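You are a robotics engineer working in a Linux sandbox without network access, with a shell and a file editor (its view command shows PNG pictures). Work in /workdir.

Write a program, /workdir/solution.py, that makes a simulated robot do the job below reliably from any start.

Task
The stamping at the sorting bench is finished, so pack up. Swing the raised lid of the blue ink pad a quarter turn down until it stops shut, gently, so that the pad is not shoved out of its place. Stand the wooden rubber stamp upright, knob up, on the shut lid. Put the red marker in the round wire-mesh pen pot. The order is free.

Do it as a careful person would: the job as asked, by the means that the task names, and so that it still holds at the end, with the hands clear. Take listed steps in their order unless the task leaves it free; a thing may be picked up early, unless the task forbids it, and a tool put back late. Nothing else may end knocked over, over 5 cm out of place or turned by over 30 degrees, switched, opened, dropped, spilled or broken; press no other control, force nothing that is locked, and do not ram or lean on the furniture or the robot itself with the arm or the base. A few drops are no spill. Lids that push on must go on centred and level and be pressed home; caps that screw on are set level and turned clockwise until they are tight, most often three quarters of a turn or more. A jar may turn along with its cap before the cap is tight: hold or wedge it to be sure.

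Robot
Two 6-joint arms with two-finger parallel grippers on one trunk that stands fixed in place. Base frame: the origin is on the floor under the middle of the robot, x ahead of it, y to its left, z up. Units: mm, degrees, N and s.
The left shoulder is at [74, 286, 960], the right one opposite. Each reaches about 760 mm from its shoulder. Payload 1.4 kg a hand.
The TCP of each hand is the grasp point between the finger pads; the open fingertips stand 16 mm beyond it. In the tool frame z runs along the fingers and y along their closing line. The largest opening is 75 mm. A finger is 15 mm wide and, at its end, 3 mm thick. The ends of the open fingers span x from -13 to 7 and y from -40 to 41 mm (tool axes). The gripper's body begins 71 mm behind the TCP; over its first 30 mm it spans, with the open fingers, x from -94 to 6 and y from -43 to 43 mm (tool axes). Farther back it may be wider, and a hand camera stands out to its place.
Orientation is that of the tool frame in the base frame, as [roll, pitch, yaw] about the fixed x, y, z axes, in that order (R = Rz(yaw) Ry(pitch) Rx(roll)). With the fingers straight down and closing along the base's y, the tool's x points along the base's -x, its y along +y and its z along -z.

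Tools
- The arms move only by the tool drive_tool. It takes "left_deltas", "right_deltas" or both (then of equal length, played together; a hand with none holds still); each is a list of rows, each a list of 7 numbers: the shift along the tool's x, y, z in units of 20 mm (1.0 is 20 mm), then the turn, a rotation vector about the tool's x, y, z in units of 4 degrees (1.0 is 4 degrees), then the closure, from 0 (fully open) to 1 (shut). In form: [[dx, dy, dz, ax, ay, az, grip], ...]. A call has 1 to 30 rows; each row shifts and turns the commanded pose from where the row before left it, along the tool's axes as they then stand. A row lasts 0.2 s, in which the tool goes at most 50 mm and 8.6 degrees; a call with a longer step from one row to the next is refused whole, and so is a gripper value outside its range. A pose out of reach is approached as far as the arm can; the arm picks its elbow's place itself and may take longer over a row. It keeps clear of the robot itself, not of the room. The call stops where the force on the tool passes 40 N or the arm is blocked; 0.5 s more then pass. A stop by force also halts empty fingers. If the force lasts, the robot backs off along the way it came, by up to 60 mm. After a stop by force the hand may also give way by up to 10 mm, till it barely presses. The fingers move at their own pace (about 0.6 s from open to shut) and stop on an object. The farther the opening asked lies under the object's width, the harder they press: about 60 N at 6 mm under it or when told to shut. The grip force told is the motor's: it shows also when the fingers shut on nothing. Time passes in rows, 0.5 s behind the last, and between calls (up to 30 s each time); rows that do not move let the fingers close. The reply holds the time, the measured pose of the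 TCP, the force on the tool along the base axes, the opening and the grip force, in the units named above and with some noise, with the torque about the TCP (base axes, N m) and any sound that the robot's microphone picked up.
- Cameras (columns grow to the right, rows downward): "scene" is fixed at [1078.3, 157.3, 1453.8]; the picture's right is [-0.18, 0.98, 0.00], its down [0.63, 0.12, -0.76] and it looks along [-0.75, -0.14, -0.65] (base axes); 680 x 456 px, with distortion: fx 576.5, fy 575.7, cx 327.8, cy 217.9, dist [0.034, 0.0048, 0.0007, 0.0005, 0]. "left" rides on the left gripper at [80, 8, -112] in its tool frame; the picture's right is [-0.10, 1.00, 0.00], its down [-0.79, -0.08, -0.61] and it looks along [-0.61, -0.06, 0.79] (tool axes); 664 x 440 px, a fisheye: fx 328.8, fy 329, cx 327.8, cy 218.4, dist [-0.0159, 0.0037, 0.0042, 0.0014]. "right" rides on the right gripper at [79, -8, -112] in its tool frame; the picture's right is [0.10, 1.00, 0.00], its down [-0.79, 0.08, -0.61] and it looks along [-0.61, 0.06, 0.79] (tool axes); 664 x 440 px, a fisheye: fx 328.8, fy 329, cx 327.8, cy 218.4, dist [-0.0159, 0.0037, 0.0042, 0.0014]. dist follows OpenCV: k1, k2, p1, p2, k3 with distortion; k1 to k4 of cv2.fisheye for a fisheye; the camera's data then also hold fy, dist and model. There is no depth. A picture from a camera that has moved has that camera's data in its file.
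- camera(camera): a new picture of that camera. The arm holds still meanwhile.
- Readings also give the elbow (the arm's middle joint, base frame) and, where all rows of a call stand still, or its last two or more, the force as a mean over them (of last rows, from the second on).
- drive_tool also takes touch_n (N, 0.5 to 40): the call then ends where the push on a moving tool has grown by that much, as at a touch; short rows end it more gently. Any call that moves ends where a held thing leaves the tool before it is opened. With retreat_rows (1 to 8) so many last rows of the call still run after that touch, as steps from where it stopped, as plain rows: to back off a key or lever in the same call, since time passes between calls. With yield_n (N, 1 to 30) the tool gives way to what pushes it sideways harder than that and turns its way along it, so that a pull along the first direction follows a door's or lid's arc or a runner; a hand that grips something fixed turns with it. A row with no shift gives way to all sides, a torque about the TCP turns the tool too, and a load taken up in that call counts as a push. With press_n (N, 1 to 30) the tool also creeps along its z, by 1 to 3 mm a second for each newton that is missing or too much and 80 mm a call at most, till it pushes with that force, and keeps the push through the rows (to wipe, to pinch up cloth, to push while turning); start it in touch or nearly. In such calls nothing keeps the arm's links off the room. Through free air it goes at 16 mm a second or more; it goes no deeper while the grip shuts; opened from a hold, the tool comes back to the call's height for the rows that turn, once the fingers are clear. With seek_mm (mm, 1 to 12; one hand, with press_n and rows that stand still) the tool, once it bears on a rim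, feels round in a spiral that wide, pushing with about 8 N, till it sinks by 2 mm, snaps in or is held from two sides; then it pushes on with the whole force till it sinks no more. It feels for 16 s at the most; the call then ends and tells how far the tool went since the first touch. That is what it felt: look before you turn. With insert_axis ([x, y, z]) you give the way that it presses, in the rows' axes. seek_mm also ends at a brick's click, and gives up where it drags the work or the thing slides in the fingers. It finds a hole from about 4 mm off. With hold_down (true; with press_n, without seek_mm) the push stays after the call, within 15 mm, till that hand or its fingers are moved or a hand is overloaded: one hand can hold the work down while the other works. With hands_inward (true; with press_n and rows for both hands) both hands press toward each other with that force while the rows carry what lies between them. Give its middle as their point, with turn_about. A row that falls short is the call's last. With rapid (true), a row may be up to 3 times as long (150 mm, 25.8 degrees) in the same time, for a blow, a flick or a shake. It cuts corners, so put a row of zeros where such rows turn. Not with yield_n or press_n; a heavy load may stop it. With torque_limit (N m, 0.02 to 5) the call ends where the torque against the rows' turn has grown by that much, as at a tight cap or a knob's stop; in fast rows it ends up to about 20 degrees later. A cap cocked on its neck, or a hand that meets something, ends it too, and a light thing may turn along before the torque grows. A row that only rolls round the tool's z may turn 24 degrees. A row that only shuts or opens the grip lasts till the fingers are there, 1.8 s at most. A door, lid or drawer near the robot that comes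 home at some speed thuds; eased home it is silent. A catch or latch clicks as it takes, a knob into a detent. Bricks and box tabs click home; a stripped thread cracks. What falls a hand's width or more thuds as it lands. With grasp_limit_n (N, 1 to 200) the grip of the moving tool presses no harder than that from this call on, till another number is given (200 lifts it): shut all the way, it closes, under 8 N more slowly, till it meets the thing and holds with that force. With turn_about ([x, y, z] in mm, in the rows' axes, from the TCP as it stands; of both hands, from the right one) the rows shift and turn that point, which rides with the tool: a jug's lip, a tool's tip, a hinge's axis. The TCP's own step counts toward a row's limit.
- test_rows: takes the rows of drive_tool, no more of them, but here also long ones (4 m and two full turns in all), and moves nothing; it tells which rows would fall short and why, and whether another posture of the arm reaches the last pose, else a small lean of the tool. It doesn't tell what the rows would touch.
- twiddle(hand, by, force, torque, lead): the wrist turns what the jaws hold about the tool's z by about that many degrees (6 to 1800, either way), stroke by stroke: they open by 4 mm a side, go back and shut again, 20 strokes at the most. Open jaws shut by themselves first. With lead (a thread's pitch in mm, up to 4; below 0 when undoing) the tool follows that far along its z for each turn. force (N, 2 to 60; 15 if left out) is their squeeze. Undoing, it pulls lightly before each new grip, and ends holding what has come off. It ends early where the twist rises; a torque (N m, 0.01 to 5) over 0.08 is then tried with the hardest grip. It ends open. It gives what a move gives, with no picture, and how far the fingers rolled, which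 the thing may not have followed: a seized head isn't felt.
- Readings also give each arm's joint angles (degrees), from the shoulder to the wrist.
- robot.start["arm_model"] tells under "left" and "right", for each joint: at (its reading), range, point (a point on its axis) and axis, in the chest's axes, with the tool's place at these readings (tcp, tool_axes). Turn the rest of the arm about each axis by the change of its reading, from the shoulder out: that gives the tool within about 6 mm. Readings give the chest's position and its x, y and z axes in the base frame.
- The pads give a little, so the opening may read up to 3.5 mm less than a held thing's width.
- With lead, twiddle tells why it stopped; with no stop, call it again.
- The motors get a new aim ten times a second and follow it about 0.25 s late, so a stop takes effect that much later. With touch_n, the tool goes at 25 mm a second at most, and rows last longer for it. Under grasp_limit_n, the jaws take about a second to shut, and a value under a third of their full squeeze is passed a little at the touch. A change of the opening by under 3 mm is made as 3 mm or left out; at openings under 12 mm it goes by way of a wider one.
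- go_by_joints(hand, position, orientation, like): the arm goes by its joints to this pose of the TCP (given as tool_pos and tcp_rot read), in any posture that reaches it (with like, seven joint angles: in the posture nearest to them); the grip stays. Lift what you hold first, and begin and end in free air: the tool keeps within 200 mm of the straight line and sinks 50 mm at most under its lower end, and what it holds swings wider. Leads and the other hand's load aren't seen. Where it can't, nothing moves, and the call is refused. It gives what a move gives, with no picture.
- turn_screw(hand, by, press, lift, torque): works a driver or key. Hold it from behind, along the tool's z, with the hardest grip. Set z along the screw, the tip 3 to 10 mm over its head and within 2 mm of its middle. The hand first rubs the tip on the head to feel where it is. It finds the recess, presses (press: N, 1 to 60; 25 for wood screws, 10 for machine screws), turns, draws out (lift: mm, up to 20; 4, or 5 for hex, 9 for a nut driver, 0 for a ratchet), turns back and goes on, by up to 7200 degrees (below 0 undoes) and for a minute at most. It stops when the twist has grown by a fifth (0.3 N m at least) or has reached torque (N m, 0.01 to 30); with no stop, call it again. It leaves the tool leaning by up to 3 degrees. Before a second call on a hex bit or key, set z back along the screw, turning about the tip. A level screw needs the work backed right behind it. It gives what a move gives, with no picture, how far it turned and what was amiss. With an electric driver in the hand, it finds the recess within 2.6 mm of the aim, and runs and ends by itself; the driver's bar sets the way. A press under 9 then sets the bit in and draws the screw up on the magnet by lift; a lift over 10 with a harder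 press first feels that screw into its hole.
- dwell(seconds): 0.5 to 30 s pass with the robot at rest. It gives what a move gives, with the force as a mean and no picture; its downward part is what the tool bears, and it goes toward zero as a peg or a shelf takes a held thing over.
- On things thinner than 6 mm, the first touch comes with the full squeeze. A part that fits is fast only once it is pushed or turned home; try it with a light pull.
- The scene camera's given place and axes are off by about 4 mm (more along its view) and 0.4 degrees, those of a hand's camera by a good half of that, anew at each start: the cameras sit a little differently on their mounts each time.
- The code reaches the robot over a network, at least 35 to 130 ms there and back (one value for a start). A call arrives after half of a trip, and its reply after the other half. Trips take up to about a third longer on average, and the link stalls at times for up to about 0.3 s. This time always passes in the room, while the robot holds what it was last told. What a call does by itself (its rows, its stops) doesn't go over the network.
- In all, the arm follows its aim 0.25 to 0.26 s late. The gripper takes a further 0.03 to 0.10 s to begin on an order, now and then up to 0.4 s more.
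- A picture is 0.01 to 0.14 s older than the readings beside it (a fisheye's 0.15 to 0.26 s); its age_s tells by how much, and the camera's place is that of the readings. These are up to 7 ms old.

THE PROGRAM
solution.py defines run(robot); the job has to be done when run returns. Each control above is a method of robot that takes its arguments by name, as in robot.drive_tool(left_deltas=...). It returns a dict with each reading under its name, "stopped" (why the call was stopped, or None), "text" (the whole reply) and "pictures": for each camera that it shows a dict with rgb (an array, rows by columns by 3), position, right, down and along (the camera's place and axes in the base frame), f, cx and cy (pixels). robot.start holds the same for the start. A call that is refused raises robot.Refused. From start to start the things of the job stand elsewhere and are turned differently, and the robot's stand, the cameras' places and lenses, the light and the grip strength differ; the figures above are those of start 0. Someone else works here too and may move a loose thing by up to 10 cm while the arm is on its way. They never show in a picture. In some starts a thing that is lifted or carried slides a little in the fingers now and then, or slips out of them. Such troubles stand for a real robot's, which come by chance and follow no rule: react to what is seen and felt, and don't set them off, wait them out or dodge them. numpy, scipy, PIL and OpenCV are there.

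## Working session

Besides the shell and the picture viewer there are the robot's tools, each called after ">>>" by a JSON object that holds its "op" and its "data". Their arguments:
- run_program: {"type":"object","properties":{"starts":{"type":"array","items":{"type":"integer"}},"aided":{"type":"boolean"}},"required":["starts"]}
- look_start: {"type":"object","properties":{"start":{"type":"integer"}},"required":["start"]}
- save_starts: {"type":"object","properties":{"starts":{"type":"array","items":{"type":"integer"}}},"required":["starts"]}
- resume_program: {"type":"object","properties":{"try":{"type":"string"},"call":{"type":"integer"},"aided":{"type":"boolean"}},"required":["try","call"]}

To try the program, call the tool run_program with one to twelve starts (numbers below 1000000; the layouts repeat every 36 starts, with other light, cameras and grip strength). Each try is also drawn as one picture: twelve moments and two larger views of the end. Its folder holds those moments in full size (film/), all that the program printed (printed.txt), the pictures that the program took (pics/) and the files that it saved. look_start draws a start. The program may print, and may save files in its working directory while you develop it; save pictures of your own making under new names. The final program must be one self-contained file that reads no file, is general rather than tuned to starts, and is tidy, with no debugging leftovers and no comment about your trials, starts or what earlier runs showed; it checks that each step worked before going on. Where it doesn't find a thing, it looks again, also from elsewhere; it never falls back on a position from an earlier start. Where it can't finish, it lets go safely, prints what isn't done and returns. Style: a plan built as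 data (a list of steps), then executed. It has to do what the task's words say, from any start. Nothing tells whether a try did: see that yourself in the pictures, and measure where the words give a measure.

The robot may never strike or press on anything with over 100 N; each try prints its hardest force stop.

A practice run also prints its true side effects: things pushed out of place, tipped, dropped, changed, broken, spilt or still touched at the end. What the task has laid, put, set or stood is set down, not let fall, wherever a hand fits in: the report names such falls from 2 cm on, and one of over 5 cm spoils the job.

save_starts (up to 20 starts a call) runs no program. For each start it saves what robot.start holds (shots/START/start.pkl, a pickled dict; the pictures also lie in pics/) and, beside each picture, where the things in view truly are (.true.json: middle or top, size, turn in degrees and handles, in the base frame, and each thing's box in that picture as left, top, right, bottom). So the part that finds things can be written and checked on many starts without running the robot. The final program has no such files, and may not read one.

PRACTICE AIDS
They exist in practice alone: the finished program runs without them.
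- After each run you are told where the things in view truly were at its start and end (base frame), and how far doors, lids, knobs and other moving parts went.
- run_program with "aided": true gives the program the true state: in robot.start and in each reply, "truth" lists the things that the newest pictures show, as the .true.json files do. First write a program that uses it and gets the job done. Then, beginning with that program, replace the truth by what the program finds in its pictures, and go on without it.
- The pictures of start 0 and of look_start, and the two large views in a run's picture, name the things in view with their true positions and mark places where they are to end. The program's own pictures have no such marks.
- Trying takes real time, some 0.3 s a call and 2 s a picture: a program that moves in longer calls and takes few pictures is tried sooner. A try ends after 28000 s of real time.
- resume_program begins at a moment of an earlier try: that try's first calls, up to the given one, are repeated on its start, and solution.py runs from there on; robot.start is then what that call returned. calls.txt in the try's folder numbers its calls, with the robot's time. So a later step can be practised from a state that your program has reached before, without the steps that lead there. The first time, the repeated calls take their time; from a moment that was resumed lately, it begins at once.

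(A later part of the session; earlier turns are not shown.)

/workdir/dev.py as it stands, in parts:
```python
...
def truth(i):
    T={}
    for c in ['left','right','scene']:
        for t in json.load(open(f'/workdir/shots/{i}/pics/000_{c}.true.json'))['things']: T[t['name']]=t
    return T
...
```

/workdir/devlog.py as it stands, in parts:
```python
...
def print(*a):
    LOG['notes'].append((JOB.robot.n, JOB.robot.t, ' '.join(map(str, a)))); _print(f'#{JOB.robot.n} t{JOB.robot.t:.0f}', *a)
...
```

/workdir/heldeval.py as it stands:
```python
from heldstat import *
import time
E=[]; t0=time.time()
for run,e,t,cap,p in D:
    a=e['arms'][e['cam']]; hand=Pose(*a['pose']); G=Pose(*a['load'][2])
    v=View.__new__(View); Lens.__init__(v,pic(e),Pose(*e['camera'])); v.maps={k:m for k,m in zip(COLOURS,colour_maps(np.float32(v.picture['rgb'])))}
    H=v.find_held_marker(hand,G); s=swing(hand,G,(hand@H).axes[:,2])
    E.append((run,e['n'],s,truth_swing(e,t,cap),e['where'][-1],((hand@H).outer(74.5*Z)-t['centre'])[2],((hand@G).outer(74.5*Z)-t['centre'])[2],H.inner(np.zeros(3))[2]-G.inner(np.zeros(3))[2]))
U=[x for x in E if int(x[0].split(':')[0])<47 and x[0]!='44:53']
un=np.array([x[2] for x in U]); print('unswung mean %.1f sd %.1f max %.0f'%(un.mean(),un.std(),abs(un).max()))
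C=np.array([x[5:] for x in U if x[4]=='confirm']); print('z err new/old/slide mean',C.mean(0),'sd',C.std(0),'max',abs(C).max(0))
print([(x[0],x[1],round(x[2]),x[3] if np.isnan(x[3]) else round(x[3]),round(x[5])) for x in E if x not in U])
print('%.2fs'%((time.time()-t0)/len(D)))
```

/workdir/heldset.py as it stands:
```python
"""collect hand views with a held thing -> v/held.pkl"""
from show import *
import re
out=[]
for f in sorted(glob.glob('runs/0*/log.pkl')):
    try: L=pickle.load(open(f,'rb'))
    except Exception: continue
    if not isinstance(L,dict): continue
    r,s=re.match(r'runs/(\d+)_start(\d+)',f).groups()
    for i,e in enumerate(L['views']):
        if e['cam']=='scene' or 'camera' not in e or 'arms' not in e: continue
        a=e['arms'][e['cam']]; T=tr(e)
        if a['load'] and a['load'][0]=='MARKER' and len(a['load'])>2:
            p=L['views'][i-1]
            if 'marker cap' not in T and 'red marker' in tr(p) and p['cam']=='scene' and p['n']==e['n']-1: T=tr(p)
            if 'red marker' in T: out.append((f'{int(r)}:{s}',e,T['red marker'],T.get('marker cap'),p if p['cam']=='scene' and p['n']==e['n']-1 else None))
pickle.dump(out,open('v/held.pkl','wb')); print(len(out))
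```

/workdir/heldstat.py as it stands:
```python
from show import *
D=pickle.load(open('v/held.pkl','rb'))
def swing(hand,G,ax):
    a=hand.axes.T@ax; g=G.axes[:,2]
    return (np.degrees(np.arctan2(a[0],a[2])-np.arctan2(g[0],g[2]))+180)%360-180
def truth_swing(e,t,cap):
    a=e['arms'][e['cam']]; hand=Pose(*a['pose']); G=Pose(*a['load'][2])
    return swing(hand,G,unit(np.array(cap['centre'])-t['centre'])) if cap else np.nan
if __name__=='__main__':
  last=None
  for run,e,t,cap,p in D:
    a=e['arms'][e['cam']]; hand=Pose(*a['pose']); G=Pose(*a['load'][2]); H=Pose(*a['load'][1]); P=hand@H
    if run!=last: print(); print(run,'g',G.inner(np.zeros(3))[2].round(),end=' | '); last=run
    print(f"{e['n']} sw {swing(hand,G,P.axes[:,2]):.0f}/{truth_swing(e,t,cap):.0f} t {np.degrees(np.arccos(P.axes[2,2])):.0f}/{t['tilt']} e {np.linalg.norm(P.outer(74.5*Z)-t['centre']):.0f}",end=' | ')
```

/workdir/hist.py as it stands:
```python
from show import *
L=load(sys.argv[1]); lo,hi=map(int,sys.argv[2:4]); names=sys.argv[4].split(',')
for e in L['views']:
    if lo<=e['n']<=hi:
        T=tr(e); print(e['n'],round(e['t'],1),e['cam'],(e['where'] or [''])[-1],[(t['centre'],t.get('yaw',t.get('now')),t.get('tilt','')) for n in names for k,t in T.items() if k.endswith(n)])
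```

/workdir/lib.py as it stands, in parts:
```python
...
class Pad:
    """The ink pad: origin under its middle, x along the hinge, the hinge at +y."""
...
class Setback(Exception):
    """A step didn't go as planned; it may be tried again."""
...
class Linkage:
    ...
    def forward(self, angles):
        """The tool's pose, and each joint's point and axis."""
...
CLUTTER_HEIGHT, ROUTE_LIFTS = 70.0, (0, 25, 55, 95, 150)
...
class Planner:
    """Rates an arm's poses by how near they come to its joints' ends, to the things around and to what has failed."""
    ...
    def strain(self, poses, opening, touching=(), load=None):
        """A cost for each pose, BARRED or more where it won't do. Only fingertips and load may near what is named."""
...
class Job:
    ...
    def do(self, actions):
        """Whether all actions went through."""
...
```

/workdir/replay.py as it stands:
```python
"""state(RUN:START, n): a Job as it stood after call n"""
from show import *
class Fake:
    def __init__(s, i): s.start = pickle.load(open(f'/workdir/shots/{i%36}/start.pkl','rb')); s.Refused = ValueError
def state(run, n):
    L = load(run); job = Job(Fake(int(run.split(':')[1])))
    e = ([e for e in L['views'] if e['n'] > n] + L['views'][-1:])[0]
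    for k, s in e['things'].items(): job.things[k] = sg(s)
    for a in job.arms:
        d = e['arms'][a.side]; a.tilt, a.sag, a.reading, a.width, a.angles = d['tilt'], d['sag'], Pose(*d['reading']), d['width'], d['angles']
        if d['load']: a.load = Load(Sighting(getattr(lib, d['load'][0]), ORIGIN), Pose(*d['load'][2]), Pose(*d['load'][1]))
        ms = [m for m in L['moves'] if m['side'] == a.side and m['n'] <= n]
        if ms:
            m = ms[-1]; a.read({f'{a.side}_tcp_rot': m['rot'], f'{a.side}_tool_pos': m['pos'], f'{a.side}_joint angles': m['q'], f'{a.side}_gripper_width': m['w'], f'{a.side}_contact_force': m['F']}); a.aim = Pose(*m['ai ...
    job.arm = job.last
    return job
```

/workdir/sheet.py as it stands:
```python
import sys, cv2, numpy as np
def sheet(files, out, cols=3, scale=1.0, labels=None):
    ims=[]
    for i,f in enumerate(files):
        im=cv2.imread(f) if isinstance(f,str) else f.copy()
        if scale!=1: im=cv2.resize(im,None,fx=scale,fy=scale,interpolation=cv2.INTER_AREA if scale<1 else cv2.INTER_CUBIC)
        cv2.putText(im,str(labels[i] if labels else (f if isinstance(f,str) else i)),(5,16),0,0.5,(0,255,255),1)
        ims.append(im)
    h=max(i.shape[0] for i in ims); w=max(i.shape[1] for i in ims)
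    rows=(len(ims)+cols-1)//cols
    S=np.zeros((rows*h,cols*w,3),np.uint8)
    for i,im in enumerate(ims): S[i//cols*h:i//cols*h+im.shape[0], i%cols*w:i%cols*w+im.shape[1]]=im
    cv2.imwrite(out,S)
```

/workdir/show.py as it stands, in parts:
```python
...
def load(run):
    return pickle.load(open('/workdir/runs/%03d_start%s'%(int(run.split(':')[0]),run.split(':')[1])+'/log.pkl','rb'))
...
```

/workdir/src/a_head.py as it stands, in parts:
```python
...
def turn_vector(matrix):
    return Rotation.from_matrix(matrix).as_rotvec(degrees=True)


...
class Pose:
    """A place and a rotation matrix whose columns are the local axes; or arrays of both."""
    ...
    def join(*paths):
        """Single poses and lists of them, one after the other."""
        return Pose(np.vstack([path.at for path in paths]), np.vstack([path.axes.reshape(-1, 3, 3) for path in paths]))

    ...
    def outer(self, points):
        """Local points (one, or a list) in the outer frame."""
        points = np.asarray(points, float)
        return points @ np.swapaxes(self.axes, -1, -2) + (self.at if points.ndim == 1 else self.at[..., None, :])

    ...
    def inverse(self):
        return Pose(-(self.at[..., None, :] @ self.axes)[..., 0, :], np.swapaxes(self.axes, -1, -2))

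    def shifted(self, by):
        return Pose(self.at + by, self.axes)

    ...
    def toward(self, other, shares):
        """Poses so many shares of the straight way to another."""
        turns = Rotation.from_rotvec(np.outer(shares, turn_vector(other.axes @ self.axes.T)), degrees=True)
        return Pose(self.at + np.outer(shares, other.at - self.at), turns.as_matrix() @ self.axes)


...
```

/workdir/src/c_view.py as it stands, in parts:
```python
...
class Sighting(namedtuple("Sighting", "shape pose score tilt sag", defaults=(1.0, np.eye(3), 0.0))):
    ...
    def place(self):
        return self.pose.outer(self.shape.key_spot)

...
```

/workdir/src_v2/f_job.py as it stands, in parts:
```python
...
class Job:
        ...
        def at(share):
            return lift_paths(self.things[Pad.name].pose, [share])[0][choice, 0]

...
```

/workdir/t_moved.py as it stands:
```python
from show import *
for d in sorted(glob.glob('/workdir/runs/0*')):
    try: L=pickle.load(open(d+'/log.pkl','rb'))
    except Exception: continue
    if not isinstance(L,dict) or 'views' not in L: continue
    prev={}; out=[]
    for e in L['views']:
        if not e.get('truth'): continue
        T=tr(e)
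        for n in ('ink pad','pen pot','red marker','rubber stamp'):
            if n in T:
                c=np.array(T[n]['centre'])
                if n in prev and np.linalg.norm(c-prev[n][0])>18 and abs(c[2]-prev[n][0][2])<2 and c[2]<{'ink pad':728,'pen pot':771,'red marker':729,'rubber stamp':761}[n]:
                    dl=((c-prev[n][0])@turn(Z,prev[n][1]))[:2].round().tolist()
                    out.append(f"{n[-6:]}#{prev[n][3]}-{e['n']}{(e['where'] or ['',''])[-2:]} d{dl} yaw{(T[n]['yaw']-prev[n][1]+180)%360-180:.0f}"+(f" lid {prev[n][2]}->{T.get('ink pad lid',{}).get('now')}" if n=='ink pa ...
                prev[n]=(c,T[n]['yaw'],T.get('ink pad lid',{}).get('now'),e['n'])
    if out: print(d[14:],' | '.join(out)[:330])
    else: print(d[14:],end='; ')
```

```bash
cd /workdir; export OMP_NUM_THREADS=1 OPENBLAS_NUM_THREADS=1; python show.py 54:9 moves 28 75 | cut -c1-190; python hist.py 54:9 15 80 pad,lid | cut -c1-150 | head -30
```

```text
28 105.4 r 9 lead_pad/face/travel [421.2, -64.3, 838.6] lag [-0.4, -1.4, 2.4] 0.6 F [-5, -4, -1] w 74.5  
31 113.1 r 4 approach/travel/grip [422.0, -64.1, 838.6] lag [0.4, -1.2, 2.4] 0.4 F [-2, -3, 1] w 27.5  
32 114.5 r 3 lead_pad/approach/travel [442.0, -33.2, 784.6] lag [-1.8, -3.2, 3.0] 0.7 F [-8, -6, 1] w 27.5  
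35 119.8 r 2 lead_pad/approach/settle [449.7, -26.8, 766.8] lag [0.1, 2.0, 6.1] 0.7 F [-4, -1, 0] w 27.5  
36 120.6 r 1 lead_pad/approach/settle [449.8, -31.7, 763.0] lag [2.0, 2.0, 5.6] 1.0 F [-5, -3, 2] w 27.5  
39 125.5 r 2 lead_pad/approach/lower [449.5, -32.5, 756.0] lag [1.8, 1.9, 6.6] 0.8 F [-7, -4, 3] w 27.5  
40 126.5 r 2 lead_pad/approach/lower [449.3, -32.2, 748.9] lag [1.8, 2.6, 6.2] 0.8 F [0, -1, 2] w 27.5  
41 127.3 r 1 lead_pad/approach/lower [449.6, -32.1, 744.7] lag [2.2, 3.3, 6.4] 0.9 F [0, 1, 1] w 27.5  
42 128.2 r 1 lead_pad/approach/lower [448.5, -33.5, 740.9] lag [1.4, 2.5, 5.6] 0.6 F [4, 3, 0] w 27.5  
43 129.0 r 1 lead_pad/approach/lower [448.5, -33.6, 740.3] lag [1.1, 2.3, 8.0] 0.6 F [-3, -1, 3] w 27.5  
44 129.8 r 1 lead_pad/approach/lower [448.5, -33.6, 740.1] lag [0.8, 2.2, 10.8] 0.6 F [-3, -1, 3] w 27.5  
45 130.6 r 1 lead_pad/approach/lower [448.5, -33.6, 739.9] lag [0.5, 2.1, 13.6] 0.6 F [-4, -2, 4] w 27.5  
46 131.4 r 1 lead_pad/approach/lower [448.8, -33.3, 739.5] lag [0.5, 2.3, 16.2] 0.5 F [-9, -4, 6] w 27.7  
47 132.6 r 3 lead_pad/approach/lower [448.9, -33.5, 740.1] lag [0.5, 2.1, 3.6] 0.5 F [-4, -2, 1] w 27.5  
48 134.8 r 2 raise_lid/lead_pad/grip [448.7, -33.8, 740.5] lag [0.3, 1.8, 4.0] 0.4 F [-4, -2, 1] w 2.9  
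49 140.6 r 26 do/raise_lid/lead_pad [430.9, -125.8, 791.7] lag [-2.6, 1.0, 1.4] 1.4 F [0, 2, 2] w 3.1  
50 141.7 r 2 raise_lid/lead_pad/grip [430.2, -125.9, 790.8] lag [-3.3, 0.9, 0.5] 1.2 F [0, 1, -1] w 18.2  
51 142.5 r 1 raise_lid/lead_pad/grip [430.2, -126.0, 790.8] lag [-3.3, 0.8, 0.5] 1.2 F [0, 0, 0] w 18.2  
52 144.5 r 7 do/raise_lid/lead_pad [435.3, -157.2, 795.0] lag [4.3, 9.4, 7.0] 0.3 F [0, -1, 0] w 18.2 stopped in row 7 (right hand): the arm was blocked; the commanded pose is now the measur
53 146.7 r 8 attempt/do/withdraw [435.1, -157.3, 861.6] lag [-0.3, -0.0, -5.5] 0.4 F [3, -1, -3] w 18.2  {'stops so far': 1}
56 160.4 r 29 shut_lid/face/travel [434.2, -132.9, 876.5] lag [0.8, -1.6, -4.3] 0.7 F [9, 4, 1] w 75.1  {'stops so far': 1}
59 167.3 r 2 shut_lid/face/travel [443.3, -130.4, 854.6] lag [1.3, 0.6, 6.3] 0.7 F [-2, 0, 2] w 75.1  {'stops so far': 1}
62 172.7 r 4 shut_lid/travel/grip [442.0, -130.7, 851.5] lag [0.0, 0.3, 3.2] 0.5 F [-2, 0, 0] w 0.0  {'stops so far': 1}
63 173.9 r 2 do/shut_lid/travel [421.9, -93.4, 842.5] lag [-1.2, -3.7, 1.7] 0.3 F [-5, -3, 0] w 0.0  {'stops so far': 1}
66 179.1 r 5 do/shut_lid/settle [426.5, -85.4, 797.6] lag [1.1, -2.3, 4.4] 0.5 F [-3, -3, 1] w 0.0  {'stops so far': 1}
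67 179.9 r 1 do/shut_lid/settle [425.5, -85.3, 795.3] lag [1.9, -0.8, 5.0] 0.8 F [1, -1, 2] w 0.0  {'stops so far': 1}
70 189.9 r 28 attempt/do/shut_lid [430.2, -160.6, 764.1] lag [0.7, 2.8, 4.1] 0.7 F [0, 1, 2] w 0.0  {'heard': 'thud', 'stops so far': 1}
71 190.7 r 1 do/shut_lid/lower [430.4, -162.6, 761.2] lag [0.5, 2.6, 4.6] 0.8 F [1, 0, 2] w 0.0  {'stops so far': 1}
72 191.5 r 1 do/shut_lid/lower [430.7, -164.5, 758.1] lag [0.6, 2.2, 4.5] 0.7 F [-4, 0, 2] w 0.0  {'stops so far': 1}
73 192.3 r 1 do/shut_lid/lower [431.5, -164.8, 755.4] lag [1.3, 2.6, 4.8] 0.8 F [-2, -1, 3] w 0.0  {'stops so far': 1}
74 193.1 r 1 do/shut_lid/lower [431.7, -165.2, 752.0] lag [1.5, 2.2, 4.4] 0.8 F [-2, 0, 2] w 0.0  {'stops so far': 1}
75 193.9 r 1 do/shut_lid/lower [431.7, -165.0, 751.4] lag [1.5, 2.5, 6.8] 0.8 F [-1, 0, 3] w 0.0  {'stops so far': 1}
19 51.3 scene glance [([429.0, -129.0, 726.0], -10.0, 0), ([442.0, -57.0, 723.0], 180.0, '')]
20 51.3 right confirm [([429.0, -129.0, 726.0], -10.0, 0), ([442.0, -57.0, 723.0], 180.0, '')]
23 67.5 scene locate [([429.0, -129.0, 726.0], -10.0, 0), ([442.0, -57.0, 723.0], 180.0, '')]
25 94.4 scene glance [([429.0, -129.0, 726.0], -10.0, 0), ([442.0, -57.0, 723.0], 180.0, '')]
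26 94.4 right look [([429.0, -129.0, 726.0], -10.0, 0), ([442.0, -57.0, 723.0], 180.0, '')]
27 94.4 scene glance [([429.0, -129.0, 726.0], -10.0, 0), ([442.0, -57.0, 723.0], 180.0, '')]
29 105.4 scene glance [([429.0, -129.0, 726.0], -10.0, 0), ([442.0, -57.0, 723.0], 180.0, '')]
30 105.4 right look [([429.0, -129.0, 726.0], -10.0, 0), ([442.0, -57.0, 723.0], 180.0, '')]
33 114.5 scene glance [([429.0, -129.0, 726.0], -10.0, 0), ([442.0, -57.0, 723.0], 180.0, ''), ([692.0, 328.0, 732.0], -90.0, 0)]
34 114.5 right confirm [([429.0, -129.0, 726.0], -10.0, 0), ([442.0, -57.0, 723.0], 180.0, ''), ([692.0, 328.0, 732.0], -90.0, 0)]
37 120.6 scene glance [([429.0, -129.0, 726.0], -10.0, 0), ([442.0, -57.0, 723.0], 180.0, ''), ([692.0, 328.0, 732.0], -90.0, 0)]
38 120.6 right confirm [([429.0, -129.0, 726.0], -10.0, 0), ([442.0, -57.0, 723.0], 180.0, ''), ([692.0, 328.0, 732.0], -90.0, 0)]
54 146.7 scene glance [([422.0, -141.0, 726.0], 2.0, 0), ([420.0, -105.0, 765.0], 80.5, '')]
55 146.7 scene glance [([422.0, -141.0, 726.0], 2.0, 0), ([420.0, -105.0, 765.0], 80.5, '')]
57 160.4 scene glance [([422.0, -141.0, 726.0], 2.0, 0), ([420.0, -105.0, 765.0], 80.5, '')]
58 160.4 right look [([422.0, -141.0, 726.0], 2.0, 0), ([420.0, -105.0, 765.0], 80.5, '')]
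60 167.3 scene glance [([422.0, -141.0, 726.0], 2.0, 0), ([420.0, -105.0, 765.0], 80.5, '')]
61 167.3 right confirm [([422.0, -141.0, 726.0], 2.0, 0), ([420.0, -105.0, 765.0], 80.5, '')]
64 173.9 scene glance [([422.0, -141.0, 726.0], 2.0, 0), ([420.0, -105.0, 765.0], 80.5, '')]
65 173.9 right confirm [([422.0, -141.0, 726.0], 2.0, 0), ([420.0, -105.0, 765.0], 80.5, '')]
68 179.9 scene glance [([422.0, -141.0, 726.0], 2.0, 0), ([420.0, -105.0, 765.0], 80.5, '')]
69 179.9 right confirm [([422.0, -141.0, 726.0], 2.0, 0), ([420.0, -105.0, 765.0], 80.5, '')]
```

View /workdir/runs/054_start9/film.png

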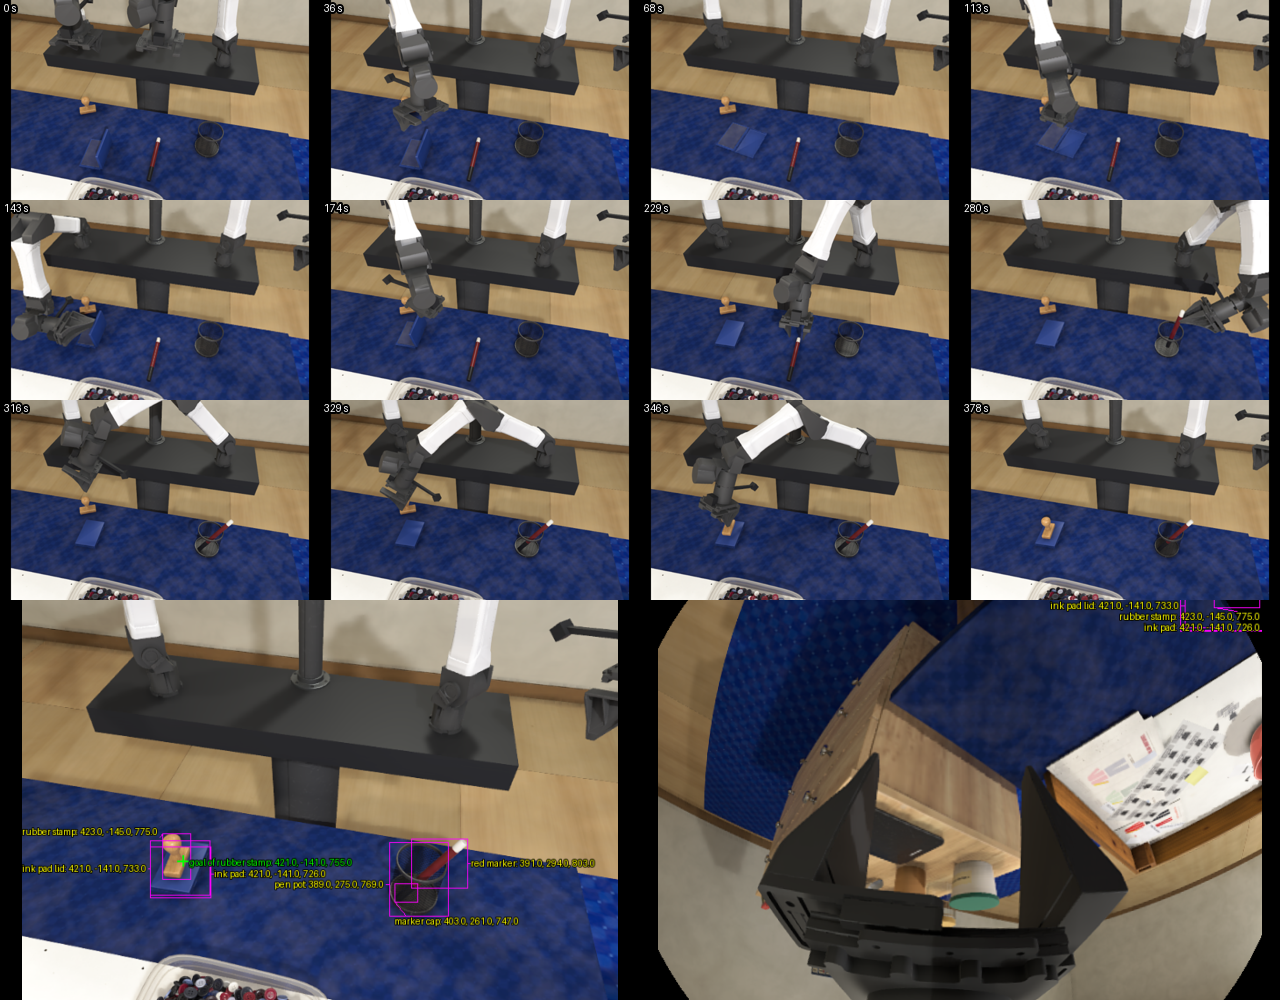

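```bash
cd /workdir; export OMP_NUM_THREADS=1 OPENBLAS_NUM_THREADS=1; cat > t_tmp.py <<'E'
from replay import *
L=load('54:9')
for m in L['moves']:
    if m['n'] in (49,52,53,56): print(m['n'],m['q'],m['stopped'],m['extra'])
job=state('54:9',53); arm=job.arm; print(arm.linkage.range.T, arm.side)
m=[m for m in L['moves'] if m['n']==52][0]; print('aim q',arm.linkage.inverse(Pose(*m['aim'])))
print({k:(s.place.round().tolist()) for k,s in job.things.items()})
def dbg(self,end,opening):
        start, linkage, shares = self.arm.pose, self.arm.linkage, np.linspace(0, 1, 25)
        print('from',linkage.inverse(start)[0].round(),'to',linkage.inverse(end)[0].round(),end.at.round(),self.strain(Pose.join(start,end),opening))
        for rise, fall, by_joints in product(ROUTE_LIFTS[::2], ROUTE_LIFTS[::2], (False, True)):
            a, b = start.shifted(rise * Z), end.shifted(fall * Z)
            ends = linkage.inverse(Pose.join(a, b))[0]
            across = linkage.forward(ends[0] + np.outer(shares, ends[1] - ends[0]))[0] if by_joints else a.toward(b, shares)
            path = Pose.join(start.toward(a, shares[:-1:4]), across, b.toward(end, shares[4::4]))
            costs = self.strain(path, opening, (), self.arm.load); q,sl=linkage.inverse(path)
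            print(rise,fall,by_joints,costs.max().round(),costs.argmax(),'slack',sl.min().round(),sl.argmin(),'jump',abs(np.diff(q,axis=0)).max().round())
        raise Setback('x')
Planner.route=dbg
job.do([(Job.overlook,job.things[Pad.name],130)])
E
python t_tmp.py; for r in 53:16 53:18; do python hist.py $r 0 200 pad,lid | awk '{k=$5$6$8$9; if(k!=p) print; p=k}' | cut -c1-140; done
```

```text
49 [1.1, 62.9, 0.0, 103.9, -24.1, 2.3, 37.9] None {}
52 [-3.3, 75.3, 0.0, 69.9, 74.4, 3.6, -39.8] stopped in row 7 (right hand): the arm was blocked; the commanded pose is now the measured one {'the right forearm leant on something, up to 11 N': '', 'stops so far': 1, 'stopped in row 7 (right hand)': 'the arm was blocked; the commanded pose is now the measured one'}
53 [-3.3, 64.8, 0.0, 74.4, 80.8, 3.6, -39.8] None {'stops so far': 1}
56 [28.6, 43.6, 0.0, 68.6, 70.7, 90.5, -44.3] None {'stops so far': 1}
[[-148.  -88.    2.  -88.    2. -118.]
 [ 173.  118.  175.   88.  178.  118.]] right
aim q (array([ -4.67068042,  80.0077704 ,  64.3959506 ,  87.66065197,
         4.49184472, -51.99374962]), array(0.33934803))
{'pen pot': [386.0, 268.0, 722.0], 'red marker': [468.0, 96.0, 727.0], 'rubber stamp': [305.0, -210.0, 740.0], 'ink pad': [436.0, -138.0, 728.0]}
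from [ -3.  72.  65. 106.   3. -64.] to [23. 45. 71. 63. 90.  0.] [ 436. -138.  850.] [4.21358654 0.        ]
0 0 False 4.0 0 slack -18.0 0 jump 36.0
0 0 True 2012.0 9 slack -18.0 6 jump 4.0
0 55 False 4.0 0 slack -18.0 0 jump 35.0
0 55 True 2014.0 10 slack -18.0 6 jump 4.0
0 150 False 2021.0 30 slack -18.0 0 jump 35.0
0 150 True 2027.0 25 slack -18.0 6 jump 14.0
55 0 False 1005.0 6 slack -23.0 6 jump 34.0
55 0 True 2018.0 9 slack -24.0 6 jump 4.0
55 55 False 1005.0 6 slack -23.0 6 jump 34.0
55 55 True 2020.0 9 slack -24.0 6 jump 4.0
55 150 False 2021.0 30 slack -23.0 6 jump 33.0
55 150 True 2029.0 25 slack -24.0 6 jump 14.0
150 0 False 2020.0 6 slack -37.0 6 jump 33.0
150 0 True 2038.0 8 slack -38.0 6 jump 4.0
150 55 False 2020.0 6 slack -37.0 6 jump 33.0
150 55 True 2039.0 8 slack -38.0 6 jump 4.0
150 150 False 2021.0 30 slack -37.0 6 jump 33.0
150 150 True 2046.0 10 slack -38.0 6 jump 14.0
setback: x
10 26.6 scene glance [([497.0, -67.0, 726.0], 153.0, 0), ([464.0, -132.0, 723.0], 180.0, '')]
38 88.8 scene glance [([489.0, -66.0, 726.0], 158.0, 0), ([474.0, -105.0, 764.0], 89.1, '')]
60 125.7 scene glance [([502.0, -58.0, 726.0], 154.0, 0), ([484.0, -94.0, 764.0], 87.1, '')]
84 166.3 scene glance [([505.0, -56.0, 726.0], 154.0, 0), ([505.0, -56.0, 733.0], -0.0, ''), ([792.0, 278.0, 732.0], -90.0, 0)]
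12 31.6 scene glance [([430.0, -174.0, 726.0], -87.0, 0), ([503.0, -170.0, 723.0], 180.0, '')]
42 96.0 scene glance [([417.0, -177.0, 726.0], -125.0, 0), ([450.0, -200.0, 764.0], 87.1, '')]
69 141.3 scene glance [([451.0, -103.0, 726.0], -112.0, 0), ([483.0, -116.0, 764.0], 77.4, '')]
98 191.2 scene glance [([451.0, -103.0, 726.0], -111.0, 0), ([451.0, -103.0, 733.0], -0.0, ''), ([692.0, 228.0, 732.0], -90.0, 0)]
```

```bash
cd /workdir; export OMP_NUM_THREADS=1 OPENBLAS_NUM_THREADS=1; cat runs/053_start18/printed.txt; python show.py 53:18 moves 42 70 | cut -c1-150; python hist.py 53:18 40 72 pad,lid | cut -c1-110; python - <<'E'
from dev import *
for i in (16,18): print(i,truth(i)['ink pad'])
E
python show.py 53:16 moves 0 12 | cut -c1-150; python hist.py 53:16 0 12 pad,lid | cut -c1-110
```

```text
c13 at [-34. 106.   2.] swivel -40 # 40 right lid 87.1 pad [  2. -13.] -38.0
c0 at [ 0. 30. 64.] swivel 37 # 67 right lid 77.4 pad [-70.  25.] -25.0
end # 100 right lid -0.0 pad [-70.  25.] -24.0
44 103.7 r 4 approach/travel/grip [456.6, -195.6, 903.4] lag [-1.5, 0.8, 0.8] 0.4 F [-2, -2, -1] w 49.7  
45 105.1 r 3 lead_pad/approach/travel [452.1, -195.5, 855.8] lag [0.7, 2.4, 4.0] 1.1 F [-4, -2, 2] w 49.7  
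48 110.4 r 3 lead_pad/approach/settle [449.4, -196.3, 825.7] lag [2.3, 3.0, 3.7] 1.0 F [0, 0, 2] w 49.7  
51 115.8 r 2 lead_pad/approach/settle [444.7, -200.0, 811.0] lag [1.2, 1.9, 1.1] 0.5 F [2, 1, 1] w 49.7  
52 116.7 r 1 lead_pad/approach/settle [444.4, -200.2, 808.7] lag [-1.0, 0.9, -3.9] 0.7 F [1, 2, 0] w 49.7  
53 117.6 r 1 lead_pad/approach/settle [444.9, -200.0, 811.9] lag [-2.7, 0.2, -5.7] 0.7 F [8, 2, -1] w 49.7  
54 118.4 r 1 lead_pad/approach/settle [444.8, -200.0, 812.6] lag [-4.5, -0.6, -6.8] 0.9 F [-1, 0, -2] w 49.7  
55 119.2 r 1 lead_pad/approach/settle [448.2, -198.5, 815.7] lag [-3.0, 0.1, -4.7] 0.7 F [-2, 0, -1] w 49.7  
56 120.1 r 1 lead_pad/approach/settle [448.8, -198.5, 815.6] lag [-0.8, 0.9, -2.8] 0.3 F [2, 0, 0] w 49.7  
57 121.1 r 2 lead_pad/approach/settle [449.8, -199.0, 807.2] lag [2.4, 1.1, 4.7] 1.0 F [-2, 0, 2] w 49.7  
58 121.9 r 1 lead_pad/approach/settle [442.8, -200.5, 795.2] lag [-1.4, -0.1, 0.2] 0.2 F [-5, 0, 0] w 49.7  
59 122.8 r 1 lead_pad/approach/settle [444.7, -200.1, 795.3] lag [-3.3, -1.0, -4.1] 0.7 F [1, 0, -1] w 49.7  
60 123.6 r 1 lead_pad/approach/settle [446.3, -199.5, 797.0] lag [-3.7, -1.3, -6.8] 1.0 F [3, 1, 0] w 49.7  
61 124.4 r 1 lead_pad/approach/settle [446.6, -199.1, 798.5] lag [-3.7, -1.1, -8.0] 1.1 F [2, 2, -2] w 49.7  
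62 128.0 r 2 do/lead_pad/grip [447.5, -199.2, 800.8] lag [-2.8, -1.2, -5.7] 0.7 F [1, 1, 0] w 10.1  
63 130.7 r 10 attempt/do/lead_pad [456.6, -175.4, 801.7] lag [0.4, -2.6, -4.8] 1.0 F [4, 0, -2] w 9.7  
64 131.9 r 2 do/lead_pad/grip [454.9, -175.9, 801.2] lag [-1.3, -3.1, -5.3] 1.2 F [1, 0, -1] w 39.6  
65 132.7 r 1 do/lead_pad/grip [455.0, -175.8, 801.3] lag [-1.2, -3.0, -5.2] 1.2 F [1, 0, -1] w 39.6  
66 134.8 r 7 attempt/do/lead_pad [447.8, -174.4, 837.1] lag [-2.0, -4.0, -8.8] 1.0 F [1, 0, -2] w 39.6  
67 136.2 r 4 do/lead_pad/withdraw [447.5, -174.4, 868.2] lag [-2.2, -3.9, -9.7] 1.0 F [0, 0, -3] w 39.6  
68 141.3 r 20 shut_lid/face/travel [408.7, -172.3, 878.8] lag [-1.1, 0.4, -4.8] 0.5 F [3, 2, 0] w 74.5  
42 96.0 scene glance [([417.0, -177.0, 726.0], -125.0, 0), ([450.0, -200.0, 764.0], 87.1, '')]
43 96.0 right look [([417.0, -177.0, 726.0], -125.0, 0), ([450.0, -200.0, 764.0], 87.1, '')]
46 105.1 scene glance [([417.0, -177.0, 726.0], -125.0, 0), ([450.0, -200.0, 764.0], 87.1, '')]
47 105.1 right confirm [([417.0, -177.0, 726.0], -125.0, 0), ([450.0, -200.0, 764.0], 87.1, '')]
49 110.4 scene glance [([417.0, -177.0, 726.0], -125.0, 0), ([450.0, -200.0, 764.0], 87.1, '')]
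50 110.4 right confirm [([417.0, -177.0, 726.0], -125.0, 0), ([450.0, -200.0, 764.0], 87.1, '')]
69 141.3 scene glance [([451.0, -103.0, 726.0], -112.0, 0), ([483.0, -116.0, 764.0], 77.4, '')]
70 141.3 right look [([451.0, -103.0, 726.0], -112.0, 0), ([483.0, -116.0, 764.0], 77.4, '')]
72 150.8 scene glance [([451.0, -103.0, 726.0], -112.0, 0), ([483.0, -116.0, 764.0], 77.4, ''), ([692.0, 228.0
16 {'name': 'ink pad', 'centre': [572.0, -119.0, 726.0], 'size': [110.0, 72.0, 12.0], 'yaw': 138.0, 'tilt': 0, 'foot_top_z': [720.0, 732.0], 'box': [193, 317, 283, 388]}
18 {'name': 'ink pad', 'centre': [429.0, -174.0, 726.0], 'size': [110.0, 72.0, 12.0], 'yaw': -87.0, 'tilt': 0, 'foot_top_z': [720.0, 732.0]}
2 4.6 l 17 do/retire/travel [232.6, 504.7, 1019.6] lag [-1.1, -2.3, -0.4] 0.3 F [-2, -5, -4] w 75.0  
3 8.3 r 14 do/retire/travel [234.4, -505.1, 1018.6] lag [0.8, 1.5, -1.4] 0.6 F [4, -3, 4] w 75.0  
4 10.3 r 4 do/travel/grip [233.7, -506.1, 1018.8] lag [0.1, 0.5, -1.2] 0.4 F [3, -2, 3] w 0.0  
5 15.4 r 21 attempt/do/travel [562.8, -117.6, 855.0] lag [-1.2, -1.0, 4.5] 1.0 F [-12, -7, -1] w 0.0  
6 20.2 r 21 attempt/do [521.9, -161.9, 791.9] lag [-1.4, -0.1, -5.0] 1.1 F [4, 3, -2] w 0.0  
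7 22.0 r 6 attempt/do [520.0, -162.6, 847.1] lag [-3.3, -0.8, -9.8] 1.2 F [1, 0, -2] w 0.0  
8 26.6 r 19 do/retire/travel [232.6, -505.1, 1019.0] lag [-1.0, 1.5, -1.0] 0.4 F [-3, 3, -4] w 0.0  
11 35.8 l 25 lead_pad/face/travel [400.4, -114.7, 842.0] lag [0.8, 2.1, 4.2] 0.5 F [-4, 5, 0] w 75.0  
10 26.6 scene glance [([497.0, -67.0, 726.0], 153.0, 0), ([464.0, -132.0, 723.0], 180.0, '')]
12 35.8 scene glance [([497.0, -67.0, 726.0], 153.0, 0), ([464.0, -132.0, 723.0], 180.0, '')]
```

```bash
cd /workdir; export OMP_NUM_THREADS=1 OPENBLAS_NUM_THREADS=1; ls runs/053_start18; tail -3 runs/053_start18/calls.txt | cut -c1-200; python t_moved.py 2>/dev/null | tr ';' '\n' | grep -a "nk pad#" | cut -c1-260 | tail -40
```

```text
calls.txt
film
film.png
log.pkl
pics
printed.txt
solution.py
102 197.0 s drive_tool
103 197.2 s camera
104 202.2 s camera
 009_start3 nk pad#8-31['inspect', 'look'] d[-23.0, -49.0] yaw-2 lid 85.0->-0.0
 010_start13 nk pad#32-45['check_lid', 'look'] d[46.0, -42.0] yaw-2 lid 85.0->-0.0
 011_start15 nk pad#11-14['shut_lid', 'confirm'] d[26.0, -52.0] yaw5 lid 85.0->180.0
011_start19 nk pad#10-15['shut_lid', 'confirm'] d[65.0, -44.0] yaw9 lid 85.0->180.0
 024_start19 nk pad#7-27['look'] d[3.0, -27.0] yaw4 lid 180.0->180.0 | nk pad#29-44['look'] d[1.0, -33.0] yaw1 lid 180.0->180.0 | nk pad#46-61['look'] d[1.0, -19.0] yaw1 lid 180.0->180.0
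 034_start16 nk pad#30-57['touch_down', 'look'] d[2.0, -31.0] yaw1 lid 180.0->180.0 | nk pad#75-100['touch_down', 'look'] d[-3.0, -27.0] yaw-1 lid 180.0->180.0
 039_start0 nk pad#9-11['shut_lid', 'confirm'] d[85.0, 7.0] yaw12 lid 85.0->85.4
 039_start3 nk pad#12-23['locate', 'glance'] d[-55.0, -28.0] yaw-1 lid 85.0->-0.0
 040_start5 nk pad#13-16['confirm', 'glance'] d[-94.0, -6.0] yaw-16 lid 85.0->86.2
040_start7 nk pad#14-18['confirm', 'glance'] d[51.0, -4.0] yaw8 lid 85.0->86.2
041_start10 nk pad#13-16['confirm', 'glance'] d[-47.0, 3.0] yaw-7 lid 85.0->85.4 | nk pad#16-17['shut_lid', 'confirm'] d[-48.0, -3.0] yaw-8 lid 85.4->85.5
041_start5 nk pad#13-16['confirm', 'glance'] d[-81.0, -5.0] yaw-13 lid 85.0->86.2
041_start9 nk pad#13-16['confirm', 'glance'] d[-59.0, -14.0] yaw-8 lid 85.0->103.9 | nk pad#16-17['shut_lid', 'confirm'] d[-34.0, -15.0] yaw-12 lid 103.9->180.0 |  stamp#231-238['do', 'check_stamp'] d[2.0, 26.0] yaw9
 042_start12 nk pad#24-49['look', 'glance'] d[-2.0, -24.0] yaw2 lid 180.0->180.0
 044_start42 nk pad#15-21['confirm', 'glance'] d[89.0, -28.0] yaw17 lid 85.0->180.0
 050_start50 nk pad#13-17['confirm', 'glance'] d[49.0, -53.0] yaw11 lid 85.0->180.0
 050_start61 nk pad#15-21['confirm', 'glance'] d[43.0, -64.0] yaw12 lid 85.0->180.0
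050_start62 nk pad#13-17['confirm', 'glance'] d[-57.0, -17.0] yaw-9 lid 85.0->93.1
 052_start11 nk pad#19-44['look', 'glance'] d[7.0, -37.0] yaw5 lid 180.0->180.0 | nk pad#45-48['confirm', 'glance'] d[23.0, -47.0] yaw8 lid 180.0->180.0
052_start14 nk pad#19-46['look', 'glance'] d[5.0, -24.0] yaw1 lid 180.0->180.0
 052_start2 nk pad#21-43['look', 'glance'] d[2.0, -33.0] yaw0 lid 180.0->180.0
052_start21 nk pad#19-42['look', 'glance'] d[-2.0, -19.0] yaw-5 lid 180.0->180.0
 053_start18 nk pad#50-69['look', 'glance'] d[-80.0, -15.0] yaw13 lid 87.1->77.4
 053_start29 nk pad#28-47['look', 'glance'] d[47.0, -1.0] yaw66 lid 180.0->180.0
053_start31 nk pad#12-15['confirm', 'glance'] d[40.0, 45.0] yaw3 lid 176.7->175.3
 053_start7 nk pad#25-45['look', 'glance'] d[23.0, 45.0] yaw69 lid 180.0->180.0 | nk pad#86-96['look', 'glance'] d[-48.0, 39.0] yaw-83 lid 85.3->82.8
 054_start9 nk pad#14-19['confirm', 'glance'] d[-68.0, -33.0] yaw-12 lid 85.0->180.0
```

```bash
cd /workdir; export OMP_NUM_THREADS=1 OPENBLAS_NUM_THREADS=1; python show.py 54:42 moves 66 100 | cut -c1-150; python show.py 54:42 finds 69 92 | grep again | grep POT | cut -c1-160; cat t_pinch9.py
```

```text
67 133.3 l 7 do/pick/grip [414.2, 44.4, 745.2] lag [2.0, -2.4, 4.0] 0.6 F [0, 0, 1] w 13.0  
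68 135.4 l 8 attempt/do/pick [409.2, 49.5, 792.3] lag [-2.9, 2.7, -8.9] 1.1 F [0, -1, -3] w 13.0  
70 143.5 l 30 set_down/face/travel [575.1, 217.2, 955.3] lag [-0.8, -1.9, 0.4] 1.0 F [-10, -3, 0] w 13.0  
71 145.1 l 5 set_down/face/travel [588.6, 261.7, 987.4] lag [-0.0, -1.9, 1.4] 0.9 F [-7, -4, 1] w 13.0  
75 155.5 l 30 set_down/face/travel [457.4, 136.9, 957.6] lag [-0.7, 1.0, -5.5] 1.1 F [7, -2, 2] w 13.0  
76 156.7 l 3 set_down/face/travel [451.3, 137.7, 963.7] lag [-0.7, 1.5, -5.1] 1.0 F [2, 0, 0] w 13.0  
80 166.9 l 30 set_down/face/travel [373.8, 200.2, 976.2] lag [0.1, 0.0, -4.9] 0.8 F [5, 2, 0] w 13.0  
81 168.0 l 3 set_down/face/travel [368.4, 204.7, 978.3] lag [0.1, 0.1, -4.0] 0.8 F [3, 1, -1] w 13.0  
84 173.1 l 11 deliver/set_down/travel [502.4, 219.3, 987.7] lag [-0.3, 2.5, 5.8] 0.9 F [0, 1, 2] w 13.0  
87 175.7 l 1 deliver/set_down/settle [503.8, 218.1, 980.8] lag [-0.2, 2.8, 3.5] 0.9 F [0, 1, 2] w 13.0  
88 176.7 l 2 deliver/set_down/lower [504.0, 217.5, 973.0] lag [0.9, 2.1, 3.6] 0.9 F [-1, 1, 1] w 13.0  
89 177.7 l 2 deliver/set_down/lower [502.7, 217.5, 964.8] lag [0.5, 1.8, 3.3] 0.7 F [0, 1, 2] w 13.0  
90 178.6 l 2 deliver/set_down/lower [503.0, 217.5, 956.2] lag [1.1, 1.4, 2.7] 0.8 F [0, 0, 2] w 13.0  
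91 179.6 l 2 deliver/set_down/lower [502.3, 217.5, 948.3] lag [0.9, 1.1, 2.7] 0.7 F [0, 1, 2] w 13.0  
92 180.5 l 2 deliver/set_down/lower [501.9, 217.7, 941.6] lag [0.6, 0.9, 3.9] 0.8 F [0, 0, 2] w 13.0  
93 181.5 l 2 deliver/set_down/lower [502.3, 218.0, 932.7] lag [0.9, 1.0, 3.0] 0.7 F [1, 1, 0] w 13.0  
94 182.4 l 2 deliver/set_down/lower [502.3, 217.9, 925.3] lag [1.0, 0.8, 3.5] 0.8 F [-2, 0, 1] w 13.0  
95 183.4 l 2 deliver/set_down/lower [502.1, 217.8, 917.3] lag [0.8, 0.5, 3.4] 0.8 F [0, 0, 2] w 13.0  
96 184.3 l 2 deliver/set_down/lower [502.6, 218.6, 910.0] lag [1.3, 1.1, 4.1] 0.8 F [0, 0, 2] w 13.0  
97 185.3 l 2 deliver/set_down/lower [501.2, 217.6, 900.3] lag [0.2, 0.3, 2.3] 0.6 F [-5, -2, 2] w 13.0  
98 186.2 l 2 deliver/set_down/lower [501.3, 218.3, 891.6] lag [-0.2, 0.7, 1.5] 0.5 F [-2, -1, 2] w 13.0  
99 187.2 l 2 deliver/set_down/lower [502.1, 218.0, 884.2] lag [0.2, 0.5, 2.1] 0.5 F [-2, -1, 2] w 13.0  
100 188.1 l 2 deliver/set_down/lower [502.5, 218.6, 877.1] lag [0.6, 1.0, 1.8] 0.5 F [1, 0, 1] w 13.0  
69 scene set_down/glance again POT share 1.0 -> ('POT', [512, 198, 722], 2.28, 'tilt', 0.1, 'sag', 0.1) off 5 {} 
73 left set_down/look again POT share 0.82 -> ('POT', [513, 216, 722], 2.31, 'tilt', 3.7, 'sag', -4.0) off 23 {} 
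74 scene set_down/glance again POT share 1.0 -> ('POT', [512, 194, 722], 2.57, 'tilt', 0.2, 'sag', 0.2) off 22 {} 
78 left set_down/look again POT share 1.0 -> ('POT', [511, 195, 722], 1.93, 'tilt', 0.8, 'sag', 0.2) off 22 {} 
79 scene set_down/glance again POT share 1.0 -> ('POT', [511, 200, 722], 2.29, 'tilt', 0.0, 'sag', 0.1) off 6 {} 
83 left set_down/look again POT share 0.82 -> ('POT', [505, 207, 722], 2.33, 'tilt', 2.3, 'sag', -0.7) off 14 {} 
86 left set_down/confirm again POT share 0.11 -> ('POT', [512, 215, 722], 0.44, 'tilt', 2.0, 'sag', -0.6) off 10 {} 
from t_pinch import *
def two(k):
    s=scene(k)
    if not s: return
    W,A=s; p=W[Pad.name].pose; t=time.time()
    c,way,_,goal=min((Planner(a,W).raise_lid() for a in A),key=lambda p:p[0]); t=time.time()-t
    sw=turn_vector(goal.axes)[2]; c2=0
    if c<900 and abs(sw)>15:
        W[Pad.name]=Sighting(OPEN_PAD,p@goal); c2=min(Planner(a,W).move_pad(p)[0] for a in A)
    return (c,c2,sw),f'{k} {p.at[:2].round()} {heading_of(p.axes[:,1]):.0f} c {c:.0f} swivel {sw:.0f} wall {way[0].outer(16*Z).round()} back {c2:.0f} {t:.1f}s'
if __name__=='__main__':
    R=[]
    with mp.Pool(2) as p:
        for s in p.imap(two,eval(sys.argv[1])):
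            if s:
                R.append(s[0])
                if max(s[0][:2])>900 or abs(s[0][2])>55: print(s[1],flush=True)
    R=np.array(R); ok=R[:,:2].max(1)<900; print(len(R),ok.mean(),(R[:,0]<900).mean(),np.unique(abs(R[ok,2]).round(),return_counts=True))
```

```bash
cd /workdir; export OMP_NUM_THREADS=1 OPENBLAS_NUM_THREADS=1; python - <<'E'
from show import *
for e in load('54:42')['views']:
    if 69<=e['n']<=110 and e['cam']=='left':
        l=e['arms']['left']['load']
        if l: print(e['n'],turn_vector(l[1][1]@l[2][1].T).round(),(l[1][0]-l[2][0]).round(),e['arms']['left']['angles'])
E
python show.py 54:42 views "[72,73,77,78,82,83]" 0.66
```

```text
73 [-0. 69.  0.] [-37.   0. -34.] [-14.4  57.5  48.2  70.3  25.8  90.5]
78 [0. 0. 0.] [0. 0. 0.] [23.4 24.6 78.2 57.9 98.  22.4]
83 [-0.  2.  0.] [-0.  0. -1.] [-14.    6.6 128.   41.2  28.5  91.3]
86 [0. 0. 0.] [1. 0. 1.] [-11.2  29.4  94.   44.4  30.9  97.5]
[72, 73, 77, 78, 82, 83]
```

View /workdir/v/s.png

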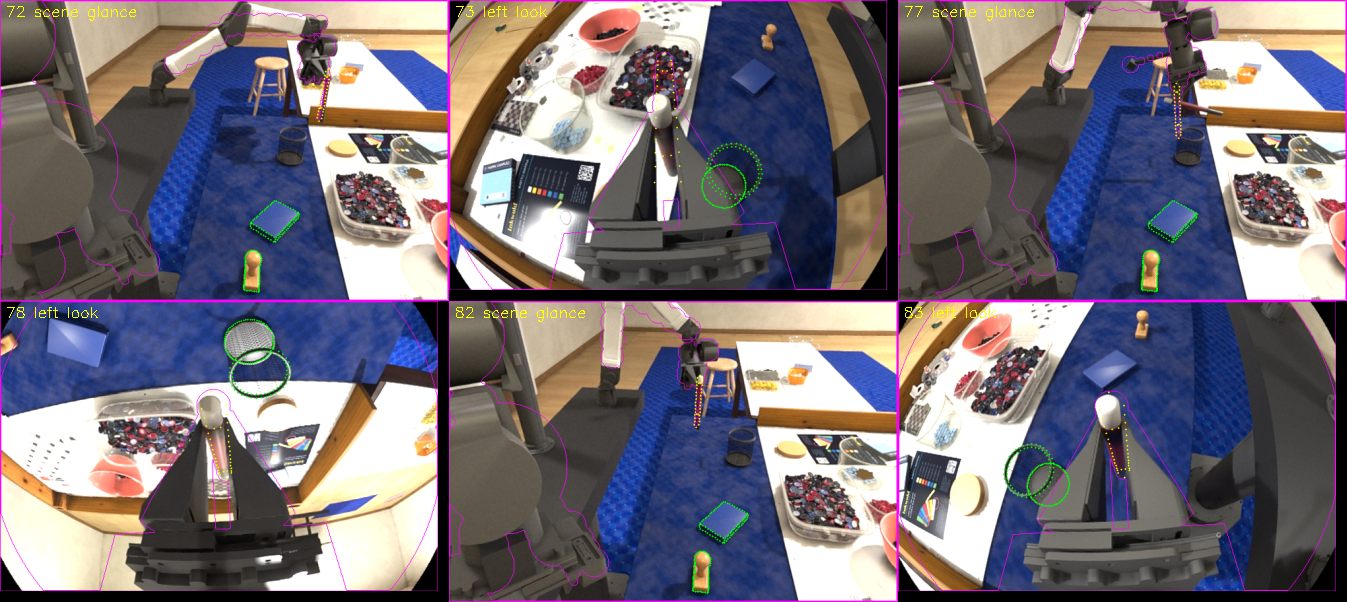

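```bash
cd /workdir; cat t_held.py | head -40; ls -la t_held.py heldset.py heldeval.py v/*.pkl 2>/dev/null; cat hist.py
```

```text
from t_hand import *
from show import mkview
def one(run):
    L=load(run); out=[]; ims=[]
    for e in L['views']:
        if e['cam']=='scene': continue
        a=e['arms'][e['cam']]
        if not a['load'] or e['where'][-1] not in ('pick',): continue
        p=pic(e); R=Pose(*a['reading']); cam=R.inverse()@camera_pose(p)
        v=View(p,cam); v.hide_hulls([*both_fingers(FINGER_HULL,a['width']),PALM_HULL])
        sh=MARKER if 'marker' in a['load'][0] else STAMP; H=Pose(*a['load'][1])
        k=H.outer(34*Z if sh is MARKER else Stamp.KNOB); H=H.shifted(-k[1]*Y)
        if sh is MARKER: H=Pose(k*[1,0,1],turn_onto(H.axes[:,2],H.axes[:,2]*[1,0,1]))@Pose(-k*[1,0,1])@H
        res=[]
        for pert in [(0,0,0,0),(5,-4,0,0),(0,0,15,0),(-6,0,-20,0)]:
            H0=Pose([pert[0],0,pert[1]],turn(Y,pert[2]))@H
            h,s=v.find_held(sh,ORIGIN,H0); d=h@H.inverse()
            res.append(f"{s:.2f} {d.at.round().astype(int).tolist()}{turn_vector(d.axes).round().astype(int).tolist()}".replace(' ',''))
            if not any(pert): h0=h
        im=np.clip(p['rgb'][:,:,::-1]*1.4,0,255).astype(np.uint8).copy()
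        for pose,col in((H,(0,255,255)),(h0,(0,255,0))):
            for x,y in zip(*v.project(pose.outer(sh.template(pose.inner(v.camera.at),3.5).points))): cv2.circle(im,(int(x),int(y)),1,col,-1)
        ims.append((f"{run}#{e['n']}",im[:,150:520]))
        out.append(f"{run}#{e['n']} {sh.name[-6:]} s{v.share_seen(sh,H):.1f} "+' | '.join(res))
    return out,ims
if __name__=='__main__':
    I=[]
    with mp.Pool(2) as p:
        for o,ims in p.imap(one,sys.argv[1:]): print('\n'.join(o),flush=True); I+=ims
    sheet([i for _,i in I],'v/s.png',cols=5,scale=0.9,labels=[l for l,_ in I])
-rw-r--r-- 1 agent agent      1019 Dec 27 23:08 heldeval.py
-rw-r--r-- 1 agent agent       887 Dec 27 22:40 heldset.py
-rw-r--r-- 1 agent agent      1715 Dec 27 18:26 t_held.py
-rw-r--r-- 1 agent agent   1369161 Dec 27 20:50 v/b2_a.pkl
-rw-r--r-- 1 agent agent     79834 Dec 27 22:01 v/b3.pkl
-rw-r--r-- 1 agent agent     47722 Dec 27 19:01 v/b_pad_a.pkl
-rw-r--r-- 1 agent agent     48994 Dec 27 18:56 v/b_pad_old.pkl
-rw-r--r-- 1 agent agent     90034 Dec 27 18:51 v/col.pkl
-rw-r--r-- 1 agent agent 160458170 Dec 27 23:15 v/held.pkl
from show import *
L=load(sys.argv[1]); lo,hi=map(int,sys.argv[2:4]); names=sys.argv[4].split(',')
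for e in L['views']:
    if lo<=e['n']<=hi:
        T=tr(e); print(e['n'],round(e['t'],1),e['cam'],(e['where'] or [''])[-1],[(t['centre'],t.get('yaw',t.get('now')),t.get('tilt','')) for n in names for k,t in T.items() if k.endswith(n)])
```

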